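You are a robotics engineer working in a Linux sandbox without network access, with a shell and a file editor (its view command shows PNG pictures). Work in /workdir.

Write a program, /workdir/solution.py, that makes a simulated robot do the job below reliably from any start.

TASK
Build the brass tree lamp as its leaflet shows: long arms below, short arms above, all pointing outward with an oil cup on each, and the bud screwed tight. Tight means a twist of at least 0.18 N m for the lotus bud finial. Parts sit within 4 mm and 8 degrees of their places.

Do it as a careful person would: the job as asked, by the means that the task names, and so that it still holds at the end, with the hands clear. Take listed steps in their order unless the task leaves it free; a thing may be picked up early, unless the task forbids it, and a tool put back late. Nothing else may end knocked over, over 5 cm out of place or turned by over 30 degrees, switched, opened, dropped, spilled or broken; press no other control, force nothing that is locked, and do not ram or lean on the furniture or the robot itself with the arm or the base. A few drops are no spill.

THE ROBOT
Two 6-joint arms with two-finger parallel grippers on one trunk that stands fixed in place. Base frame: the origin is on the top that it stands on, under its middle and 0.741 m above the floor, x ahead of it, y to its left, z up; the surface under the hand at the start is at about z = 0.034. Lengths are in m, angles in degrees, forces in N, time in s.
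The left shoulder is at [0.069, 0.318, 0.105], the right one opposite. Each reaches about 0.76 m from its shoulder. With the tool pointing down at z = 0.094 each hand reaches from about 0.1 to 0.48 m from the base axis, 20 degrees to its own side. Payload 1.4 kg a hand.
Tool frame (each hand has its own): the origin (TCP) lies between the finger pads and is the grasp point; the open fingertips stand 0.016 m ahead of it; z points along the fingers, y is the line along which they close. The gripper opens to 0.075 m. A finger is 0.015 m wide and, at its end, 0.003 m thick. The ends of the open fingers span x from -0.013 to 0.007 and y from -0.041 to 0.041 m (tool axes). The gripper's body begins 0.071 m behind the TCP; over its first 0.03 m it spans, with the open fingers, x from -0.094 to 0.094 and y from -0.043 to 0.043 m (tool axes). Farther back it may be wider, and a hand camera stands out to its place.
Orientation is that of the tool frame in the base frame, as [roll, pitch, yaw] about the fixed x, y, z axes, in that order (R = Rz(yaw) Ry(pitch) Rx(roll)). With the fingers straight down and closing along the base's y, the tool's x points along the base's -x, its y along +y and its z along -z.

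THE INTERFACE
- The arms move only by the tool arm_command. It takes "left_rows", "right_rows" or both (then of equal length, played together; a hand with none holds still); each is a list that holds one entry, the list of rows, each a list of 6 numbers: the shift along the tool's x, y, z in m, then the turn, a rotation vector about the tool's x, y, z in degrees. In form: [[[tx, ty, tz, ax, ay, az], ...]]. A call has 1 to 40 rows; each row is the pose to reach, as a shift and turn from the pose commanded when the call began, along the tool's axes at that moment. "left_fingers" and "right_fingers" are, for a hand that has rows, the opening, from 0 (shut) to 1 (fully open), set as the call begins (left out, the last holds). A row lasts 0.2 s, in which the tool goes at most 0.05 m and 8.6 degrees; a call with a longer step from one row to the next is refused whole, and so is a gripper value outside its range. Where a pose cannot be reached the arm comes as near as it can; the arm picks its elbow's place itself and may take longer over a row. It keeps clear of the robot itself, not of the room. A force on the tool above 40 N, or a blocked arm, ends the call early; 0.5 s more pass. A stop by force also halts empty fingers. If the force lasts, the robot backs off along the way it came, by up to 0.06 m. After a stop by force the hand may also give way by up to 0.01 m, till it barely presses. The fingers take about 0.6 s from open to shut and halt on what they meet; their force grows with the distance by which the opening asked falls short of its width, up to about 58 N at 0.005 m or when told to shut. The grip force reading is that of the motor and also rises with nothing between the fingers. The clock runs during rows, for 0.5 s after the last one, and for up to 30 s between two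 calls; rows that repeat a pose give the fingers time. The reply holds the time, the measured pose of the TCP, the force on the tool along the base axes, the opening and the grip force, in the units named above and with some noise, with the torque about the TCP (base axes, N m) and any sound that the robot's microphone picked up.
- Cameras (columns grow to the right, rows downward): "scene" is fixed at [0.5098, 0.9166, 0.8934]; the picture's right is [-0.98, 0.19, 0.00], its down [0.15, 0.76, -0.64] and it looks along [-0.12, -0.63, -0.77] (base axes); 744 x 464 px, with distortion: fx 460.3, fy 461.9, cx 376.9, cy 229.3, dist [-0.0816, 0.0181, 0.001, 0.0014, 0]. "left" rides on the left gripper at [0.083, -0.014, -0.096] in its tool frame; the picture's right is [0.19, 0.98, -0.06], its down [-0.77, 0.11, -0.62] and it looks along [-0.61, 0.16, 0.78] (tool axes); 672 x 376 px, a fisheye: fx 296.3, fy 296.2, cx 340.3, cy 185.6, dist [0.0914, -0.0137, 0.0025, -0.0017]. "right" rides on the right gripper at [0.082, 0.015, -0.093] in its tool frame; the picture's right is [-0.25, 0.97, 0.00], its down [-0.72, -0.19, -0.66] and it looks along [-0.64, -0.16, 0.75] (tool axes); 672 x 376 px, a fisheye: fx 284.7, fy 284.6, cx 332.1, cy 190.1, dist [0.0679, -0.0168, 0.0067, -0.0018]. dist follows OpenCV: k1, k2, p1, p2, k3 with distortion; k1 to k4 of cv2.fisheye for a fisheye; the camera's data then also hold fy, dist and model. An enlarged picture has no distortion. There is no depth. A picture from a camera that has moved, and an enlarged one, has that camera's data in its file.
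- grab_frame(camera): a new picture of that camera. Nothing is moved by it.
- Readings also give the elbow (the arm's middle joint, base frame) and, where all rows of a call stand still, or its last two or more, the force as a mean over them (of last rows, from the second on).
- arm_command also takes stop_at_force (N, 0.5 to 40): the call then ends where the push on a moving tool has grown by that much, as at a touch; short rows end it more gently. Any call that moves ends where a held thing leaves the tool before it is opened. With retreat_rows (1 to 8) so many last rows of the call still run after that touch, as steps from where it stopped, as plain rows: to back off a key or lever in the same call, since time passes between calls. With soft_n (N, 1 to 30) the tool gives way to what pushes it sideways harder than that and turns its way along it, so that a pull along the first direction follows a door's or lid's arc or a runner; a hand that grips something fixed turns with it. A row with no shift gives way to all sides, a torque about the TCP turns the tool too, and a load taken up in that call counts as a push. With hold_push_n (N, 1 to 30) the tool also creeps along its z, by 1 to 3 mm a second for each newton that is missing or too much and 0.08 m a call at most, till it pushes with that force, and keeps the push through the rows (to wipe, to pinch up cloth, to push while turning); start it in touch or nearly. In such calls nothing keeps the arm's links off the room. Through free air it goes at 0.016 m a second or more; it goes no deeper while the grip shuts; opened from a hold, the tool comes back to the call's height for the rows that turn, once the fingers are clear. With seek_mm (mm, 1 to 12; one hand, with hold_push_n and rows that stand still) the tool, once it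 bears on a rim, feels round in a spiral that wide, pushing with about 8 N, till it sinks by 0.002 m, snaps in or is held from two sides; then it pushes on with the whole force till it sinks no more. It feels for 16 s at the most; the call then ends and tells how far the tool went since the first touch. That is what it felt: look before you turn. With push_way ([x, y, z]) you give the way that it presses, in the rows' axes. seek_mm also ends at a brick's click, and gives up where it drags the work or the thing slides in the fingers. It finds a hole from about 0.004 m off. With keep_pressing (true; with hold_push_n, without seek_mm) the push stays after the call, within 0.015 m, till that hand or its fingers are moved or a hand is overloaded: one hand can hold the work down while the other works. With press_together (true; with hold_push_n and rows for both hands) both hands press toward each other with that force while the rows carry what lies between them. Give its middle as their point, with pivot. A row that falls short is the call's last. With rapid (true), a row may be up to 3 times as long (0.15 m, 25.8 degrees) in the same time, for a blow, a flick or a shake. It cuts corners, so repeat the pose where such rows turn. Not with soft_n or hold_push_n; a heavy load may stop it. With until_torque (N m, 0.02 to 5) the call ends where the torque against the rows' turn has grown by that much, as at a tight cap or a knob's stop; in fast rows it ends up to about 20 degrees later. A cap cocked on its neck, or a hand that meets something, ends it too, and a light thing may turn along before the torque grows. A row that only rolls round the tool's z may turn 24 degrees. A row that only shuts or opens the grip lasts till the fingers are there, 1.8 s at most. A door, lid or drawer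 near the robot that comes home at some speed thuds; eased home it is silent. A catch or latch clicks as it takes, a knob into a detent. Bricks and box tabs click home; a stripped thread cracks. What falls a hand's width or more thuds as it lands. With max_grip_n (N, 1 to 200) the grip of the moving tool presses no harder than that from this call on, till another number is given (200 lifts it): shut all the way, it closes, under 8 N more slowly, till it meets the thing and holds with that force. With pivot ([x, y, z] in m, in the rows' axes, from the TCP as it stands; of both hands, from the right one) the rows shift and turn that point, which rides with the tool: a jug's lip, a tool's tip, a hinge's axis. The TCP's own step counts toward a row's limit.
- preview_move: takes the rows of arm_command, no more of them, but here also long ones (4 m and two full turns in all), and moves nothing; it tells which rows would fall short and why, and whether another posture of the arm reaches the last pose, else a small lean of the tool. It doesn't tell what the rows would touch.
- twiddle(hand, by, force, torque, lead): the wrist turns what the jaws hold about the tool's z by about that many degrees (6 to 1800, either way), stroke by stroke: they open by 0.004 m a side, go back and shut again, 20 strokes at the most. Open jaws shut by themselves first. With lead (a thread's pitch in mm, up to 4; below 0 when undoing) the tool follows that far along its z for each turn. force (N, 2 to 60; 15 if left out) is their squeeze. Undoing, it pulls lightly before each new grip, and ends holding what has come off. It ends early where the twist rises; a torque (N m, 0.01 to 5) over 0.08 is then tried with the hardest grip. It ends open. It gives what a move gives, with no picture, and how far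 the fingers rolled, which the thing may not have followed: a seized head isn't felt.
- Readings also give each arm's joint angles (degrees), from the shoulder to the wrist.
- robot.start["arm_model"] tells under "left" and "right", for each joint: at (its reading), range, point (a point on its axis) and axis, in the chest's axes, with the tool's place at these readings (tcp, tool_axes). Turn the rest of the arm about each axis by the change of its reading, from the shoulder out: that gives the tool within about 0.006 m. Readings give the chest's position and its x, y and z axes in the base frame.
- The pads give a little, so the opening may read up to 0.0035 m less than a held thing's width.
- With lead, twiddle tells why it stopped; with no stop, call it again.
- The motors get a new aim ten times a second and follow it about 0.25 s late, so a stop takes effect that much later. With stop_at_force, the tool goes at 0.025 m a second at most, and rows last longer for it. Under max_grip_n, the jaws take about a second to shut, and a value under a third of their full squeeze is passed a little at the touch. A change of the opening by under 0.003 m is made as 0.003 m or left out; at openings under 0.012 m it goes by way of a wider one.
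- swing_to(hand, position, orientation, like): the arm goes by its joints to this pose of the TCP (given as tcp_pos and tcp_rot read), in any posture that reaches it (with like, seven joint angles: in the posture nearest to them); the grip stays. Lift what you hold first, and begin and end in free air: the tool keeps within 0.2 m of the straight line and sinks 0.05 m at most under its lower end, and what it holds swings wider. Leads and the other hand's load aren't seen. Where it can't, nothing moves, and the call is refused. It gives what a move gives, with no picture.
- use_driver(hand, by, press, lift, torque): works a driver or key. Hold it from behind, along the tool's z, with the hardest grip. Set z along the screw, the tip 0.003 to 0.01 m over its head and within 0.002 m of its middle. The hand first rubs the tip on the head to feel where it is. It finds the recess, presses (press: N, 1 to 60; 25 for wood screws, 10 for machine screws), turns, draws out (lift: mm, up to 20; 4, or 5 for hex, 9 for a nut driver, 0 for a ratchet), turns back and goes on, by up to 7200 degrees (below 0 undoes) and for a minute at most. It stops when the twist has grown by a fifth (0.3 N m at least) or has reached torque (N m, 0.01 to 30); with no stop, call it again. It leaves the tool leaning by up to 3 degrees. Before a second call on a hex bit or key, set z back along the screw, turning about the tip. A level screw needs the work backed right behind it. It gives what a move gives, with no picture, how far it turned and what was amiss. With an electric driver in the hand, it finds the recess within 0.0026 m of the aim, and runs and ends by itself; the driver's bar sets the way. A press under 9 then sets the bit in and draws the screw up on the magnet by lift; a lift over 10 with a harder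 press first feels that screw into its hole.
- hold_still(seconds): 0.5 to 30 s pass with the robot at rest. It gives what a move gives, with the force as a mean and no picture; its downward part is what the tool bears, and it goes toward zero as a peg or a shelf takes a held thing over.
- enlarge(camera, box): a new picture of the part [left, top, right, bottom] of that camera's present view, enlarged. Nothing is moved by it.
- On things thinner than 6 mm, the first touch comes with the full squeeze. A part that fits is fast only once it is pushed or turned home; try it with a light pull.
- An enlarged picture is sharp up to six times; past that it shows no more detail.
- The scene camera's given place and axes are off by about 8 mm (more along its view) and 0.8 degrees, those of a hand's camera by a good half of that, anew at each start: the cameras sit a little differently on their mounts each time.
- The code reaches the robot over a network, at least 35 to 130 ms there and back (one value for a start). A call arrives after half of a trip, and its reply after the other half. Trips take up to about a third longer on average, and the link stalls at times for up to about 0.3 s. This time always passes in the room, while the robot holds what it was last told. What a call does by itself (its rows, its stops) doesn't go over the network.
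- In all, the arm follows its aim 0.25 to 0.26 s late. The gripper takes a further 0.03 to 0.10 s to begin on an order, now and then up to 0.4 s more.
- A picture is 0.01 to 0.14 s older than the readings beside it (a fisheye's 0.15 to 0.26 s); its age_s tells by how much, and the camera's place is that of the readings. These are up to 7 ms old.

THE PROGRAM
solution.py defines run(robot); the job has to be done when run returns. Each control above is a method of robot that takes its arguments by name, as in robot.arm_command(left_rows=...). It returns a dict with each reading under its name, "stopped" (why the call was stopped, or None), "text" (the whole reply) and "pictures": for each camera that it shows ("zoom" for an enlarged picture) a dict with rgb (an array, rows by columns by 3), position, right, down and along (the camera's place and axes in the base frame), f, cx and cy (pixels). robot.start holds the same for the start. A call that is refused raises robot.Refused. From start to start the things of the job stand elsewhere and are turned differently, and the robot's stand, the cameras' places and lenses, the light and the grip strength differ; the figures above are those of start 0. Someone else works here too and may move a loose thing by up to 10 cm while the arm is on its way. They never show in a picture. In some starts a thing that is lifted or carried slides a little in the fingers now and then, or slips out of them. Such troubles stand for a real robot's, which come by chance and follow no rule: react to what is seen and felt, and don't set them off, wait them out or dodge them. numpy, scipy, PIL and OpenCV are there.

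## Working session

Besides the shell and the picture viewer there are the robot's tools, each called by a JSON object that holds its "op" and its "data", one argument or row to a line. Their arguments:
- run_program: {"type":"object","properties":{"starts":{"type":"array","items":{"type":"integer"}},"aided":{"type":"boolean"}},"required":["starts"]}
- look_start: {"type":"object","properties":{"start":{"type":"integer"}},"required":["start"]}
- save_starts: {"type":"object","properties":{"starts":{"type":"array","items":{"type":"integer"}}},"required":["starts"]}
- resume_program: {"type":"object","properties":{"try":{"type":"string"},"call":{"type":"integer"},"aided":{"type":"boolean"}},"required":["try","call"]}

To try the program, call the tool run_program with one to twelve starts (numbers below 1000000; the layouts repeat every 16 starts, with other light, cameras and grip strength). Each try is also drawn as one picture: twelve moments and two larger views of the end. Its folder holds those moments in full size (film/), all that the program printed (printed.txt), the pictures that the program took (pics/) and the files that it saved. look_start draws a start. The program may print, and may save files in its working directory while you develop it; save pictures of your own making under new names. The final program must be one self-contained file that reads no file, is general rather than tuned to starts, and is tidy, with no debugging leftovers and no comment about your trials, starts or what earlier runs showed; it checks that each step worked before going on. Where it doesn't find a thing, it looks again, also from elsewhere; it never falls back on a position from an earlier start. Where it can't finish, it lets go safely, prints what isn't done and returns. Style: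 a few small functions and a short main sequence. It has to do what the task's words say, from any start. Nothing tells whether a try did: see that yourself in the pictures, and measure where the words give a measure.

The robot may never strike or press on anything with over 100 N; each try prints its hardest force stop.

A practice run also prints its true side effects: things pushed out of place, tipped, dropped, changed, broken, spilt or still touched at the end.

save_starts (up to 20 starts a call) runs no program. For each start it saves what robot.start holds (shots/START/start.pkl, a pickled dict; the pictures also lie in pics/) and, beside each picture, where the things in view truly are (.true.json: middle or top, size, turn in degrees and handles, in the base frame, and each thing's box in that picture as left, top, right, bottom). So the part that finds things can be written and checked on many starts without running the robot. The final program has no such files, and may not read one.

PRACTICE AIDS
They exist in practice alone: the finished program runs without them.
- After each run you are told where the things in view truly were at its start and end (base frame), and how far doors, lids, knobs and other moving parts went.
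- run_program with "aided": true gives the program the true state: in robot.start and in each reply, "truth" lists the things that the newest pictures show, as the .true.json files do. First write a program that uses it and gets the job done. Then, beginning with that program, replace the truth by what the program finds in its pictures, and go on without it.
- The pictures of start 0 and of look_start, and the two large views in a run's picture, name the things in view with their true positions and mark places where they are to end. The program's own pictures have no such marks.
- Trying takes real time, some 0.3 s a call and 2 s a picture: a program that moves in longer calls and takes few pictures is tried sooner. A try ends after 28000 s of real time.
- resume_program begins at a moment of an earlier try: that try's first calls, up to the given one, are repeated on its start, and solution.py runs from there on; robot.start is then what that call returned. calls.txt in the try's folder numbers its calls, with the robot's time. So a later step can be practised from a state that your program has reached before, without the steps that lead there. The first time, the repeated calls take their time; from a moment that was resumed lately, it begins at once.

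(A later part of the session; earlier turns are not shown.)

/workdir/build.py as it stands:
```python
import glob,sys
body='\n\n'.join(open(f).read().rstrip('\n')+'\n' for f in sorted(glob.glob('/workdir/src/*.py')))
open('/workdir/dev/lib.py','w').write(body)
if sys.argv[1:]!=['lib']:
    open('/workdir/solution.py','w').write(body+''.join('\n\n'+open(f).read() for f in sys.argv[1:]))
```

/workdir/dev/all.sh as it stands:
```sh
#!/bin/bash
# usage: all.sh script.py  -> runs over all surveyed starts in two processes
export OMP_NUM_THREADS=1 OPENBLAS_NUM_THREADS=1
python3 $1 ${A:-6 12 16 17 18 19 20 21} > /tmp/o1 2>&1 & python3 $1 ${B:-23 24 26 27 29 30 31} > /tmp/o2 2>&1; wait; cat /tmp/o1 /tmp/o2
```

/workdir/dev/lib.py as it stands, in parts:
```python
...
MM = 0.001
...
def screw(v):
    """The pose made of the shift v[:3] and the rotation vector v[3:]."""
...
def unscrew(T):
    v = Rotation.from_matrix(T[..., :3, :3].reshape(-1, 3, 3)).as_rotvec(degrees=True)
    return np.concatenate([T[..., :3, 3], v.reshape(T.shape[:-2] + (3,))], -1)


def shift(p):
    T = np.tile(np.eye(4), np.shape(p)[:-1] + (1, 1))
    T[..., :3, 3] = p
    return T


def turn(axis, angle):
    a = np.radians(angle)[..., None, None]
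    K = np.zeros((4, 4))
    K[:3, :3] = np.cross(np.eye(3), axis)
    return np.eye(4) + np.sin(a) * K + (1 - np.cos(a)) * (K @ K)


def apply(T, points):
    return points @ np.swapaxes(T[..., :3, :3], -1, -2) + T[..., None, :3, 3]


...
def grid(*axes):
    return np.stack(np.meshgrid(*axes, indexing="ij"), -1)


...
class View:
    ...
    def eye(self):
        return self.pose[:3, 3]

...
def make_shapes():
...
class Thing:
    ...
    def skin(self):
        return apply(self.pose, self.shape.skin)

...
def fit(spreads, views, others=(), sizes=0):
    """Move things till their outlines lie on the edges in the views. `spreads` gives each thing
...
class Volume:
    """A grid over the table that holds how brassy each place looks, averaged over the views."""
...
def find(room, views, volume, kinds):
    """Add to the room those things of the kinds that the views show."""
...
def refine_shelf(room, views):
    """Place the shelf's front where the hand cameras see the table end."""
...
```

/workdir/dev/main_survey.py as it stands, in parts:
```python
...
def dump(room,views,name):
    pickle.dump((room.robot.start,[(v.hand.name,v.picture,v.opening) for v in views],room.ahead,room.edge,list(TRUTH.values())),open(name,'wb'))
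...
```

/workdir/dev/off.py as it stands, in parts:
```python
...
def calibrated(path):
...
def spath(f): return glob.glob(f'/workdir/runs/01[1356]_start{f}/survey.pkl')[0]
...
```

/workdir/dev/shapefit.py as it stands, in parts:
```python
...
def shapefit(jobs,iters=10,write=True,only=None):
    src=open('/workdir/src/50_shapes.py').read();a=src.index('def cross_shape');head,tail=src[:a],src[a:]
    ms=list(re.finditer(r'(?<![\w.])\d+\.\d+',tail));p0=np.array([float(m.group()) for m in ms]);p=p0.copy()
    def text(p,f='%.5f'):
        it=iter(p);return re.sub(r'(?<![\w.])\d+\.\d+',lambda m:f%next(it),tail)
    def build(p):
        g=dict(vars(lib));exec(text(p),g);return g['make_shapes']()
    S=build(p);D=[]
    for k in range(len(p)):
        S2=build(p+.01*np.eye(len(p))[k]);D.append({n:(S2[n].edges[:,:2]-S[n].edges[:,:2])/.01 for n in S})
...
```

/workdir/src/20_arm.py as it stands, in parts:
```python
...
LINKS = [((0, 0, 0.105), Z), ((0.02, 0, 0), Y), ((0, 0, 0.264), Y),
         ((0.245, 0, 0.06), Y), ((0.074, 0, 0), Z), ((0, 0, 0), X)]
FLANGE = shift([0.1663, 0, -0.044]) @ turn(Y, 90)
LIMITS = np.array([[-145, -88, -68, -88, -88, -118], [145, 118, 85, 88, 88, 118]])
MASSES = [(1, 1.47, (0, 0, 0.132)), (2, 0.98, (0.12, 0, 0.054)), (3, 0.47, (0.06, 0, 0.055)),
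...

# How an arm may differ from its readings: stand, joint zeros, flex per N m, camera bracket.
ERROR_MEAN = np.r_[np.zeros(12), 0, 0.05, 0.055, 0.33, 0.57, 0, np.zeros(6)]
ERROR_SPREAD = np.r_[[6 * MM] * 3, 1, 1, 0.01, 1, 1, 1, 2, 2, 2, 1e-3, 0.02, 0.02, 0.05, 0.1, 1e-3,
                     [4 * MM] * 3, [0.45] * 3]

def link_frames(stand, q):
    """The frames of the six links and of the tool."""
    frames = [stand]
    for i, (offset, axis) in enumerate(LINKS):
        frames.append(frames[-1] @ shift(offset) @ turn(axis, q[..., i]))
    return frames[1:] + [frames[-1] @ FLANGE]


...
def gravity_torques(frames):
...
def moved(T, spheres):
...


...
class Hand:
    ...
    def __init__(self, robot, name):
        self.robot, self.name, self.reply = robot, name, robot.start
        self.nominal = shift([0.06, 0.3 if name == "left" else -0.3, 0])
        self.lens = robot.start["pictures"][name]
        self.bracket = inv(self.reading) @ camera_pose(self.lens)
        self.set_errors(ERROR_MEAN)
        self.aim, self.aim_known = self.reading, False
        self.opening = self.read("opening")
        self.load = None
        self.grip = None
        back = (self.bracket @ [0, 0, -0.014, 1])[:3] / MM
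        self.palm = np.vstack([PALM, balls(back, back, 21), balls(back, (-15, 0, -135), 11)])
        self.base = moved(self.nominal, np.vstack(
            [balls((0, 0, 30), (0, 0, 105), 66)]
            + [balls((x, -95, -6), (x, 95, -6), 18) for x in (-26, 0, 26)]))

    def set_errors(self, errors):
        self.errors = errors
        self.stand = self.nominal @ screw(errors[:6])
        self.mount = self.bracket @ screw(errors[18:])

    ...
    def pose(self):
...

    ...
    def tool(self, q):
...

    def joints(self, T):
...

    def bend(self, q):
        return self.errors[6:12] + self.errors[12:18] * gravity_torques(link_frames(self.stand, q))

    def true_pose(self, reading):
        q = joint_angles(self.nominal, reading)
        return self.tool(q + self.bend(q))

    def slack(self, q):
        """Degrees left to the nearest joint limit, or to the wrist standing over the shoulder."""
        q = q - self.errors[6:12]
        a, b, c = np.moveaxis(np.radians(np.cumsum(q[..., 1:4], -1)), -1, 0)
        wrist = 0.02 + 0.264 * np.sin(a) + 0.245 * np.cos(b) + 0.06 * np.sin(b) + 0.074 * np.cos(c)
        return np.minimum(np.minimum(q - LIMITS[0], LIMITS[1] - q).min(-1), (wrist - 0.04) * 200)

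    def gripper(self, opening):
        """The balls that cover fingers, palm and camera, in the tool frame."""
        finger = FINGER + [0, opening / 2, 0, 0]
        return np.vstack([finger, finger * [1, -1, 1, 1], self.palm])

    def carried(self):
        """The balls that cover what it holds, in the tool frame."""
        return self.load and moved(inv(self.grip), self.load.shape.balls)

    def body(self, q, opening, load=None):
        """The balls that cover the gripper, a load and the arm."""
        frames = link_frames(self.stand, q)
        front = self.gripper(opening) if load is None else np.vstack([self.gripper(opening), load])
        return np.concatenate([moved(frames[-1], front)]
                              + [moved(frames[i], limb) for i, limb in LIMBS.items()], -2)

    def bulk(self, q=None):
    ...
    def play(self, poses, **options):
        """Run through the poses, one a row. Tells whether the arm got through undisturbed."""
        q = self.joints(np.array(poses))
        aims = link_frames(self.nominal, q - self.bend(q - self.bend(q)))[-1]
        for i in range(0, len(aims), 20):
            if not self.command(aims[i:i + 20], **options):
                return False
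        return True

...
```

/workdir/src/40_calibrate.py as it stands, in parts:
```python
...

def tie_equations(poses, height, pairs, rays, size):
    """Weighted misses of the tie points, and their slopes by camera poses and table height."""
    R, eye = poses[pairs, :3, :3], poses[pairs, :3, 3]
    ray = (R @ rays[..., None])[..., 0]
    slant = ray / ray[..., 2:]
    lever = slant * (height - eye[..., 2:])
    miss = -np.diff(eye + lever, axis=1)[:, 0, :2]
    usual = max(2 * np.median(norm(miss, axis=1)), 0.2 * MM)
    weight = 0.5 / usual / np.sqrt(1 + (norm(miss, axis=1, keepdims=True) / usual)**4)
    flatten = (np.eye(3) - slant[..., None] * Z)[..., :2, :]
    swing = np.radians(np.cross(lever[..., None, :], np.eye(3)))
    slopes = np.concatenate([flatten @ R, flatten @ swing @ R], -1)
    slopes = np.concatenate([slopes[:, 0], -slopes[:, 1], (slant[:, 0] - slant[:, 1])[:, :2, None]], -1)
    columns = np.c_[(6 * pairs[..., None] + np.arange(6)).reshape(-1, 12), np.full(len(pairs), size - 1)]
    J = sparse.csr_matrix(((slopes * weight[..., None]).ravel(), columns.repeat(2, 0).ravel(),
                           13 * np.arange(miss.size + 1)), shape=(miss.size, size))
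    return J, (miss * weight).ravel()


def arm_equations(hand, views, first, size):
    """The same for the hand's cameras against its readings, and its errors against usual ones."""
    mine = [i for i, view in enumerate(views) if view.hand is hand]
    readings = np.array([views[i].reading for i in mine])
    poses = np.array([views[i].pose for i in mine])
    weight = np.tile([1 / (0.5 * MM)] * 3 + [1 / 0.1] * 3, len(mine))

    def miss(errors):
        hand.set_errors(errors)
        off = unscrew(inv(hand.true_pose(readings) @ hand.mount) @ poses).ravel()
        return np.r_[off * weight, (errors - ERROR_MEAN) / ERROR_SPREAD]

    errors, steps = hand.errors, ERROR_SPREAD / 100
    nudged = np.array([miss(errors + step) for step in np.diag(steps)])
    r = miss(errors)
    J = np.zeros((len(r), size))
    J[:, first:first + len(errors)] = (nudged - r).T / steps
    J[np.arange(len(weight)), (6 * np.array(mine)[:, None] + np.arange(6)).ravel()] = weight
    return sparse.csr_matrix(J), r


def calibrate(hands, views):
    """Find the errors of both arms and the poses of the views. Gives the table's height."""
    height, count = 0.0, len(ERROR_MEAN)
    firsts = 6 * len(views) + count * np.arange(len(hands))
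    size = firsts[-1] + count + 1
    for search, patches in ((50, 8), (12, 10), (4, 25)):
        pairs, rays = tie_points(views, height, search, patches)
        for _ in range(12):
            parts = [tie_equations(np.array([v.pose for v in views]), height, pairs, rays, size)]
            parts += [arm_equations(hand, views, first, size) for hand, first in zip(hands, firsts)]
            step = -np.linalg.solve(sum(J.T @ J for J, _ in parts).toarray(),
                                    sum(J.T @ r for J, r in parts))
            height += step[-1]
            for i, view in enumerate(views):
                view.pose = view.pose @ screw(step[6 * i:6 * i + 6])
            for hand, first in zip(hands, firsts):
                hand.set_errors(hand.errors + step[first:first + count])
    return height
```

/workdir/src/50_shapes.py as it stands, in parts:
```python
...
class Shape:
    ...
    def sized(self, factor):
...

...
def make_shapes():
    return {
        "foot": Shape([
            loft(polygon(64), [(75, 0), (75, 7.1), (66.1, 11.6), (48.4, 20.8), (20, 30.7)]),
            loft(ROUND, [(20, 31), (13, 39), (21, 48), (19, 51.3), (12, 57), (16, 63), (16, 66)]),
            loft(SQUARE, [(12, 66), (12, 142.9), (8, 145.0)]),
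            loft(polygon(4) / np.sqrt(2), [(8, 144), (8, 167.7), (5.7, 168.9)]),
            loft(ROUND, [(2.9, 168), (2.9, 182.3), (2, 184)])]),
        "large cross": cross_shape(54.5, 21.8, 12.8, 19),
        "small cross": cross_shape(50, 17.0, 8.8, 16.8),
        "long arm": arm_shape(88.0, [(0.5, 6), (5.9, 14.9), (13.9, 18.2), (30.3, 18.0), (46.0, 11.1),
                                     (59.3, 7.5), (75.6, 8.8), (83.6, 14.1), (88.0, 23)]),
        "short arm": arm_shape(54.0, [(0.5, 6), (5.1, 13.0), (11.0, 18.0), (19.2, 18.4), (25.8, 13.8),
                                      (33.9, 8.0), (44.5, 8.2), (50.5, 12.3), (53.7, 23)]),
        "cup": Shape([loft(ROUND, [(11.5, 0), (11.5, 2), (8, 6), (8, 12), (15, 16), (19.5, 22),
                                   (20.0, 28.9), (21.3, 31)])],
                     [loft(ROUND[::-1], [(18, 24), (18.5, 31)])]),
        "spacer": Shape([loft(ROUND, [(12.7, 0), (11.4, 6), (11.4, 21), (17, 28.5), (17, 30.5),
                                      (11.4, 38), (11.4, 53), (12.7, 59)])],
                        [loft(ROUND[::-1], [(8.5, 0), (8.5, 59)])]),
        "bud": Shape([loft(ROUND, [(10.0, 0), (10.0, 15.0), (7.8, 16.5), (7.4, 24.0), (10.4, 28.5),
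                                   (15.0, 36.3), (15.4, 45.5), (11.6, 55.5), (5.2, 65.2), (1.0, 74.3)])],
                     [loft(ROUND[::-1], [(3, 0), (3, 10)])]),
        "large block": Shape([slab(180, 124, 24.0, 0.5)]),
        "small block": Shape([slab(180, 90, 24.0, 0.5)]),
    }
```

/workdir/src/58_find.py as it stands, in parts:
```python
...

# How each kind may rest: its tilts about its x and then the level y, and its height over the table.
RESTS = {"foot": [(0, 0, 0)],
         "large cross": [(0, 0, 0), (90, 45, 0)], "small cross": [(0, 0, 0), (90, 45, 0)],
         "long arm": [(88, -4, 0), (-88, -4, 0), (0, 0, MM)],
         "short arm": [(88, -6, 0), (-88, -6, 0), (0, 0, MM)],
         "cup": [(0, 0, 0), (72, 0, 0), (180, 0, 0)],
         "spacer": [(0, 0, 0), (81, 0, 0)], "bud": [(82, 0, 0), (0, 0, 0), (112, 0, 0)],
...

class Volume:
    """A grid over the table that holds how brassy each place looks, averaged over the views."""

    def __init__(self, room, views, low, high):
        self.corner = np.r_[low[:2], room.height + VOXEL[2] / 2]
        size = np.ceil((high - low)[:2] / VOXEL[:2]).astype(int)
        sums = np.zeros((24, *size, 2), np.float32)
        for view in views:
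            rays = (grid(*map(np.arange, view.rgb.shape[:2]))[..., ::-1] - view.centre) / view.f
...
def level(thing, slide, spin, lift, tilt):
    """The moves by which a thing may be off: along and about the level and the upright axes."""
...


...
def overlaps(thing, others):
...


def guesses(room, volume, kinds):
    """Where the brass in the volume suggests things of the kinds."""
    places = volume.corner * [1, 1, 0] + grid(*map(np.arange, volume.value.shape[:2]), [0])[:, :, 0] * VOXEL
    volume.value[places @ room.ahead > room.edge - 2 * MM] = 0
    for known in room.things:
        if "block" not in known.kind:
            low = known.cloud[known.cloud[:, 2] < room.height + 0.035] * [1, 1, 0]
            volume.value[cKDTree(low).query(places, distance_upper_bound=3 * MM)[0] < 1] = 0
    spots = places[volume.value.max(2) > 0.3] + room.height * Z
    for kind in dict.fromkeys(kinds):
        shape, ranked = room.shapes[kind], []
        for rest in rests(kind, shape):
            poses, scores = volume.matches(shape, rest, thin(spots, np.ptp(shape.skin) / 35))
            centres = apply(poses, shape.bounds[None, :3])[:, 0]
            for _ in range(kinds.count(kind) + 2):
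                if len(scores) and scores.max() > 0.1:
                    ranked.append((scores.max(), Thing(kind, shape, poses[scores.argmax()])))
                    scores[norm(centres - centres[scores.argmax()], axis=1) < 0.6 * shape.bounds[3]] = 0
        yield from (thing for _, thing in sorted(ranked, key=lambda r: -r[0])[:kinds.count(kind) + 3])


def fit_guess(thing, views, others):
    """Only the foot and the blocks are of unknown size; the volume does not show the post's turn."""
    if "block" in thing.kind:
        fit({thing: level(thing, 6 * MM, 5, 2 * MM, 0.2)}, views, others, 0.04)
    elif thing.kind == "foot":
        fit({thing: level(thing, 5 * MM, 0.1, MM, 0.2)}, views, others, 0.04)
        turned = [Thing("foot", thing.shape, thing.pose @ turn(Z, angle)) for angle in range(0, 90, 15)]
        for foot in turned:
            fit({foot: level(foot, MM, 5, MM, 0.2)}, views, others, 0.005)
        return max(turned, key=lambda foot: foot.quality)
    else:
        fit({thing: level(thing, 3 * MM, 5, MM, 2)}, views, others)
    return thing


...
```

```bash
cd /workdir; python3 - <<'E'
p='/workdir/src/20_arm.py';s=open(p).read()
s=s.replace('''# How an arm may differ from its readings: stand, joint zeros, flex per N m, camera bracket.''','''# How an arm may differ from its readings: a rigid move, joint zeros, flex per N m, camera bracket.''')
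s=s.replace('''np.r_[[6 * MM] * 3, 1, 1, 0.01, 1, 1, 1, 2, 2, 2, 1e-3, 0.02, 0.02, 0.05, 0.1, 1e-3,
                     [4 * MM] * 3, [0.45] * 3]''','''np.r_[[15 * MM] * 3, 1.5, 1.5, 0.7, 0.7, 1, 1, 3, 3, 3, 1e-3, 0.02, 0.02, 0.05, 0.1, 1e-3,
                     4 * MM, 4 * MM, 8 * MM, [0.45] * 3]''')
s=s.replace('''        self.nominal = shift(''','''        self.stand = shift(''').replace("moved(self.nominal, np","moved(self.stand, np").replace('''        self.stand = self.nominal @ screw(errors[:6])
''','')
a=s.index('    def bend(self');b=s.index('    def gripper(')
s=s[:a]+'''    def bend(self, q):
        """How far the joints truly are from these readings. The rigid part fades at full stretch."""
        frames = link_frames(np.eye(4), q)
        axes = np.stack([T[..., :3, :3] @ axis for T, (_, axis) in zip(frames, LINKS)], -1)
        origins = np.stack([T[..., :3, 3] for T in frames[:6]], -1)
        moves = np.concatenate([np.radians(np.cross(origins, axes, axis=-2)), axes], -2)
        rigid = inv(moves + 1e-9 * np.eye(6)) @ self.errors[:6]
        rigid /= np.abs(rigid / 8.6).max(-1, keepdims=True).clip(1)
        return rigid + self.errors[6:12] + self.errors[12:18] * gravity_torques(frames)

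    def unbent(self, q, rounds=5):
        read = q
        for _ in range(rounds):
            read = (q - self.bend(read)).clip(LIMITS[0] - 4)
        return read

    def true_pose(self, reading):
        q = self.joints(reading)
        return self.tool(q + self.bend(q))

    def slack(self, q):
        """Degrees left to the nearest joint limit, or to the wrist standing over the shoulder."""
        a, b, c = np.moveaxis(np.radians(np.cumsum(q[..., 1:4], -1)), -1, 0)
        wrist = 0.02 + 0.264 * np.sin(a) + 0.245 * np.cos(b) + 0.06 * np.sin(b) + 0.074 * np.cos(c)
        left = np.minimum(np.minimum(q - LIMITS[0], LIMITS[1] - q).min(-1), (wrist - 0.05) * 200)
        read = self.unbent(q[left > 0], 1)
        left[left > 0] = np.minimum(left[left > 0], np.minimum(read - LIMITS[0], LIMITS[1] - read).min(-1))
        return left

'''+s[b:]
s=s.replace("LIMITS = np.array([[-145, -88, -68,","LIMITS = np.array([[-145, -88, -71,")
s=s.replace('''        q = self.joints(np.array(poses))
        aims = link_frames(self.nominal, q - self.bend(q - self.bend(q)))[-1]''','''        aims = self.tool(self.unbent(self.joints(np.array(poses))))''')
open(p,'w').write(s)
p='/workdir/src/40_calibrate.py';s=open(p).read()
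s=s.replace("def tie_equations(poses, height, pairs, rays, size):","def tie_equations(poses, height, pairs, rays, size, slack):").replace("axis=1)), 0.2 * MM)","axis=1)), 0.2 * MM, slack)")
s=s.replace('''        for _ in range(12):
            parts = [tie_equations(np.array([v.pose for v in views]), height, pairs, rays, size)]''','''        for slack in 0.5 * search * MM * 0.6**np.arange(12):
            parts = [tie_equations(np.array([v.pose for v in views]), height, pairs, rays, size, slack)]''')
s=s.replace('''    """The same for the hand's cameras against its readings, and its errors against usual ones."""''','''    """The same for the hand's cameras against its readings, and for its errors, which leave the
    fingertips some millimetres off in the middle of its reach."""''')
s=s.replace('''
    def miss(errors):''','''    usual = hand.stand @ shift(grid([0.2, 0.4], [-0.15, 0.15], [0.1]).reshape(-1, 3)) @ turn(Y, 180)

    def miss(errors):''')
s=s.replace('''        return np.r_[off * weight, (errors - ERROR_MEAN) / ERROR_SPREAD]''','''        tips = (hand.true_pose(usual) - usual)[:, :3, 3].ravel()
        return np.r_[off * weight, tips / (4 * MM), (errors - ERROR_MEAN) / ERROR_SPREAD]''')
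open(p,'w').write(s)
E
grep -n nominal src/*; python3 build.py lib; rm runs/*/poses.pkl runs/*/things.pkl; cd dev; cat > t_all.py <<'E'
from off import *
np.set_printoptions(precision=1)
for f in sys.argv[1:]:
    p=spath(f);t0=time.process_time()
    room,views,truth=calibrated(p);room.shapes=make_shapes();t1=time.process_time()
    r=np.array([unscrew(inv(v.hand.true_pose(v.reading)@v.hand.mount)@v.pose) for v in views])
    s=truth[0]['size'][2]/.184;refine_shelf(room,views)
    vol=Volume(room,views,np.array([-.1,-.75]),np.array([.95,.8]))
    tr=find(room,views,vol,['foot']);foot=room.things[0];k=foot.shape.size
    print(f,'res %.2f %.3f'%(r[:,:3].std()*1e3,r[:,3:].std()),'size %.3f'%(k/s),'yaw %.1f'%((unscrew(foot.pose)[5]-truth[0]['yaw']+45)%90-45),(foot.pose[:2,3]-truth[0]['centre'][:2])*1e3,'%.1f'%((room.height-truth[0]['foot_top_z'][0])*1e3),'%.1f'%((foot.pose[2,3]-room.height)*1e3),'%.0fs'%(t1-t0))
E
./all.sh t_all.py
```

```text
6 res 0.29 0.072 size 1.002 yaw 1.9 [-3.1 -1.2] -0.4 -0.4 15s
12 res 0.36 0.090 size 1.007 yaw 0.9 [1.  0.5] 0.1 -0.5 15s
16 res 0.27 0.066 size 1.009 yaw -0.9 [-0.4  0.8] -0.4 -0.7 15s
17 res 0.34 0.088 size 1.003 yaw -0.4 [0.3 1.2] 0.2 0.2 16s
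18 res 0.38 0.073 size 1.008 yaw -0.5 [-0.4 -0. ] 0.2 -0.6 15s
19 res 0.27 0.069 size 1.007 yaw 2.0 [-0.5 -2. ] 0.7 -0.7 15s
20 res 0.37 0.091 size 1.008 yaw 0.1 [-0.7 -0.1] 1.8 -0.9 14s
21 res 0.29 0.081 size 1.005 yaw -2.7 [-1.  1.] 2.2 -0.7 14s
23 res 0.44 0.099 size 1.010 yaw -0.3 [5.7 0. ] -0.0 -0.4 15s
24 res 0.29 0.069 size 1.009 yaw 0.7 [1.7 2.1] 1.4 -1.4 15s
26 res 0.34 0.076 size 1.009 yaw -0.2 [-0.5 -0.1] 0.9 -0.6 14s
27 res 0.36 0.084 size 1.006 yaw 2.5 [ 0.  -0.7] 0.2 -0.4 15s
29 res 0.33 0.079 size 1.004 yaw 1.9 [-0.4  0.9] 1.1 -0.9 15s
30 res 0.35 0.086 size 1.006 yaw 1.1 [-2.8  2.3] 2.3 -0.5 14s
31 res 0.30 0.072 size 1.009 yaw 0.3 [ 1.2 -0.5] 0.2 -0.9 15s
```

```bash
cd /workdir; python3 - <<'E'
p='/workdir/src/58_find.py';s=open(p).read()
s=s.replace('''# How each kind may rest: its tilts about its x and then the level y, and its height over the table.''','''# How each kind may rest on the table: its tilts about its own x and then about the level y.''')
a=s.index('RESTS = ');b=s.index('class Volume')
s=s[:a]+'''RESTS = {"foot": [(0, 0)], "large block": [(0, 0), (90, 0)], "small block": [(0, 0), (90, 0)],
         "large cross": [(0, 0), (90, 45), (90, 0)], "small cross": [(0, 0), (90, 45), (90, 0)],
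         "long arm": [(88, -4), (-88, -4)], "short arm": [(88, -6), (-88, -6)],
         "cup": [(0, 0), (72, 0), (180, 0)], "spacer": [(0, 0), (81, 0)], "bud": [(82, 0), (0, 0)]}
VOXEL = np.array([2, 2, 4]) * MM


def rests(kind, shape):
    for tilt, lean in RESTS[kind]:
        rest = turn(Y, lean) @ turn(X, tilt)
        yield shift(-apply(rest, shape.skin)[:, 2].min() * Z) @ rest


def racked(block):
    """The poses of arms that stand in a block's holes, whichever way round the block lies."""
    length, width, height = 2 * block.shape.skin.max(0)
    holes = grid(np.array([-3, -1, 1, 3]) * length / 8, [length / 9 - width / 2], [height / 2])
    return (block.pose @ turn(Z, [0, 180]) @ shift(holes[:, 0]) @ turn(Z, 90)).reshape(-1, 4, 4)


'''+s[b:]
s=s.replace('''[:kinds.count(kind) + 3])
''','''[:kinds.count(kind) + 3])
        for block in room.things:
            if (kind, block.kind) in (("long arm", "large block"), ("short arm", "small block")):
                yield from (Thing(kind, shape, pose) for pose in racked(block) if pose[2, 2] > 0.9)
''')
s=s.replace('''    """Only the foot and the blocks are of unknown size; the volume does not show the post's turn."""
    if "block" in thing.kind:
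        fit({thing: level(thing, 6 * MM, 5, 2 * MM, 0.2)}, views, others, 0.04)''','''    """The foot gives the size of all things. The volume does not show how its post is turned."""
    if "block" in thing.kind:
        fit({thing: level(thing, 8 * MM, 5, MM, 0.2)}, views, others)''')
open(p,'w').write(s)
p='/workdir/src/50_shapes.py';s=open(p).read()
s=s.replace("[(75, 0), (75, 7.1), (66.1","[(75.5, -0.5), (75.5, 6.7), (66.1")
open(p,'w').write(s)
E
python3 build.py lib; cd dev; cat > t_all.py <<'E'
from off import *
np.set_printoptions(precision=1)
for f in sys.argv[1:]:
    p=spath(f);t0=time.process_time()
    room,views,truth=calibrated(p);room.shapes=make_shapes()
    s=truth[0]['size'][2]/.184;refine_shelf(room,views)
    vol=Volume(room,views,np.array([-.1,-.75]),np.array([.95,.8]))
    tr=find(room,views,vol,['foot']);k=room.things[0].shape.size;room.shapes={n:sh.sized(k) for n,sh in room.shapes.items()}
    tr=find(room,views,vol,['large block','small block'])
    K=['large cross','small cross','spacer','bud']+4*['long arm','short arm','cup','cup']
    tr+=find(room,views,vol,K)
    K+=['large block','small block','foot']
    for t in room.things: K.remove(t.kind)
    print(f,'%.3f'%(k/s),K,' '.join(f'{t.kind[:2]}{t.quality:.2f}' for t in room.things if t.quality<.55),'| rejected',' '.join(f'{t.kind[:2]}{t.quality:.2f}' for t in tr if t.quality>.22 and not overlaps(t,room.things)),'%.0fs'%(time.process_time()-t0),'up',sum('arm' in t.kind and t.pose[2,2]>.9 for t in room.things))
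    pickle.dump([(t.kind,t.pose,t.shape.size) for t in room.things],open(p.replace('survey','things'),'wb'))
E
./all.sh t_all.py
```

```text
6 0.996 ['long arm']  | rejected  32s up 0
12 1.001 []  | rejected  35s up 0
16 1.002 ['small cross'] lo0.50 | rejected  32s up 0
17 0.996 ['long arm', 'cup', 'cup']  | rejected la0.27 sm0.30 sm0.32 sm0.28 la0.22 35s up 0
18 1.001 [] lo0.42 | rejected sm0.24 sm0.24 36s up 0
19 1.001 ['cup']  | rejected  36s up 0
20 1.002 []  | rejected sm0.29 33s up 1
21 0.998 [] sm0.50 | rejected  30s up 0
23 1.003 []  | rejected la0.24 sm0.23 sm0.24 sm0.28 34s up 0
24 1.003 [] lo0.40 | rejected  34s up 1
26 1.003 []  | rejected  34s up 0
27 1.000 ['long arm']  | rejected sm0.23 34s up 0
29 0.998 ['large cross']  | rejected sm0.55 34s up 0
30 0.999 ['large cross', 'long arm']  | rejected  32s up 0
31 1.002 ['long arm', 'short arm']  | rejected sm0.25 33s up 0
```

```bash
cd /workdir && ls -la . src dev && wc -l src/*
```

```text
.:
total 108
drwxr-xr-x  9 agent agent  4096 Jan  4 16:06 .
drwxr-xr-x 22 root  root   4096 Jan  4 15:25 ..
-rw-r--r--  1 agent agent   287 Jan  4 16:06 build.py
drwxr-xr-x  3 agent agent  4096 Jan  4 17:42 dev
-rw-r--r--  1 agent agent   823 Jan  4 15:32 mont.py
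drwxr-xr-x  2 agent agent  4096 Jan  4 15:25 pics
drwxr-xr-x 31 agent agent  4096 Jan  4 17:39 runs
drwxr-xr-x 38 agent agent  4096 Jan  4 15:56 shots
-rw-r--r--  1 agent agent 57737 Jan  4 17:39 solution.py
drwxr-xr-x  2 agent agent  4096 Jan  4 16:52 src
drwxr-xr-x  3 agent agent  4096 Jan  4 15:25 start0
drwxr-xr-x  2 agent agent  4096 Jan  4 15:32 view

dev:
total 984
drwxr-xr-x 3 agent agent   4096 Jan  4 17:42 .
drwxr-xr-x 9 agent agent   4096 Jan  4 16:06 ..
drwxr-xr-x 2 agent agent   4096 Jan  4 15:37 __pycache__
-rw-r--r-- 1 agent agent   1722 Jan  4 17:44 a.py
-rwxr-xr-x 1 agent agent    274 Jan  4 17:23 all.sh
-rw-r--r-- 1 agent agent   4548 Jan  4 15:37 bot0.py
-rw-r--r-- 1 agent agent   1165 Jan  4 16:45 close_poses.pkl
-rw-r--r-- 1 agent agent   1673 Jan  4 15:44 errfit.py
-rw-r--r-- 1 agent agent   2749 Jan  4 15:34 kin.py
-rw-r--r-- 1 agent agent  57396 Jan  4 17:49 lib.py
-rw-r--r-- 1 agent agent   2760 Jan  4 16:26 main_close.py
-rw-r--r-- 1 agent agent    892 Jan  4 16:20 main_survey.py
-rw-r--r-- 1 agent agent    917 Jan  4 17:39 main_x.py
-rw-r--r-- 1 agent agent   1201 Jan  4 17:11 mock.py
-rw-r--r-- 1 agent agent   6611 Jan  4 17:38 off.py
-rw-r--r-- 1 agent agent    688 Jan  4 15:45 plot.py
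-rw-r--r-- 1 agent agent   4174 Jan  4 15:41 sfm.py
-rw-r--r-- 1 agent agent 332279 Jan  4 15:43 sfm_006_start12.pkl
-rw-r--r-- 1 agent agent 330875 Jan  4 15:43 sfm_006_start4.pkl
-rw-r--r-- 1 agent agent 165047 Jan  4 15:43 sfm_006_start9.pkl
-rw-r--r-- 1 agent agent   2945 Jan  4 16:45 shapefit.py
-rw-r--r-- 1 agent agent   1117 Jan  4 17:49 t_all.py
-rw-r--r-- 1 agent agent   1954 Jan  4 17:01 t_edge.py
-rw-r--r-- 1 agent agent    915 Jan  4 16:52 t_find.py
-rw-r--r-- 1 agent agent   1202 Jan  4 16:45 t_fit.py
-rw-r--r-- 1 agent agent   1905 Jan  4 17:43 t_free.py
-rw-r--r-- 1 agent agent    697 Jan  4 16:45 t_shape.py
-rw-r--r-- 1 agent agent    678 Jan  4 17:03 t_shape2.py

src:
total 76
drwxr-xr-x 2 agent agent  4096 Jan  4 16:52 .
drwxr-xr-x 9 agent agent  4096 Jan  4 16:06 ..
-rw-r--r-- 1 agent agent  2201 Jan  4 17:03 10_geometry.py
-rw-r--r-- 1 agent agent 11352 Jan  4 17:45 20_arm.py
-rw-r--r-- 1 agent agent  7141 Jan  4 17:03 30_view.py
-rw-r--r-- 1 agent agent  5986 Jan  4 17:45 40_calibrate.py
-rw-r--r-- 1 agent agent  7645 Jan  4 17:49 50_shapes.py
-rw-r--r-- 1 agent agent  6511 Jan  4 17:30 55_fit.py
-rw-r--r-- 1 agent agent  7827 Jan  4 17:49 58_find.py
-rw-r--r-- 1 agent agent  5109 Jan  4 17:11 60_room.py
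-rw-r--r-- 1 agent agent  3608 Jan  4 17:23 70_survey.py
   74 src/10_geometry.py
  242 src/20_arm.py
  142 src/30_view.py
  107 src/40_calibrate.py
  139 src/50_shapes.py
  127 src/55_fit.py
  142 src/58_find.py
  109 src/60_room.py
   75 src/70_survey.py
 1157 total
```

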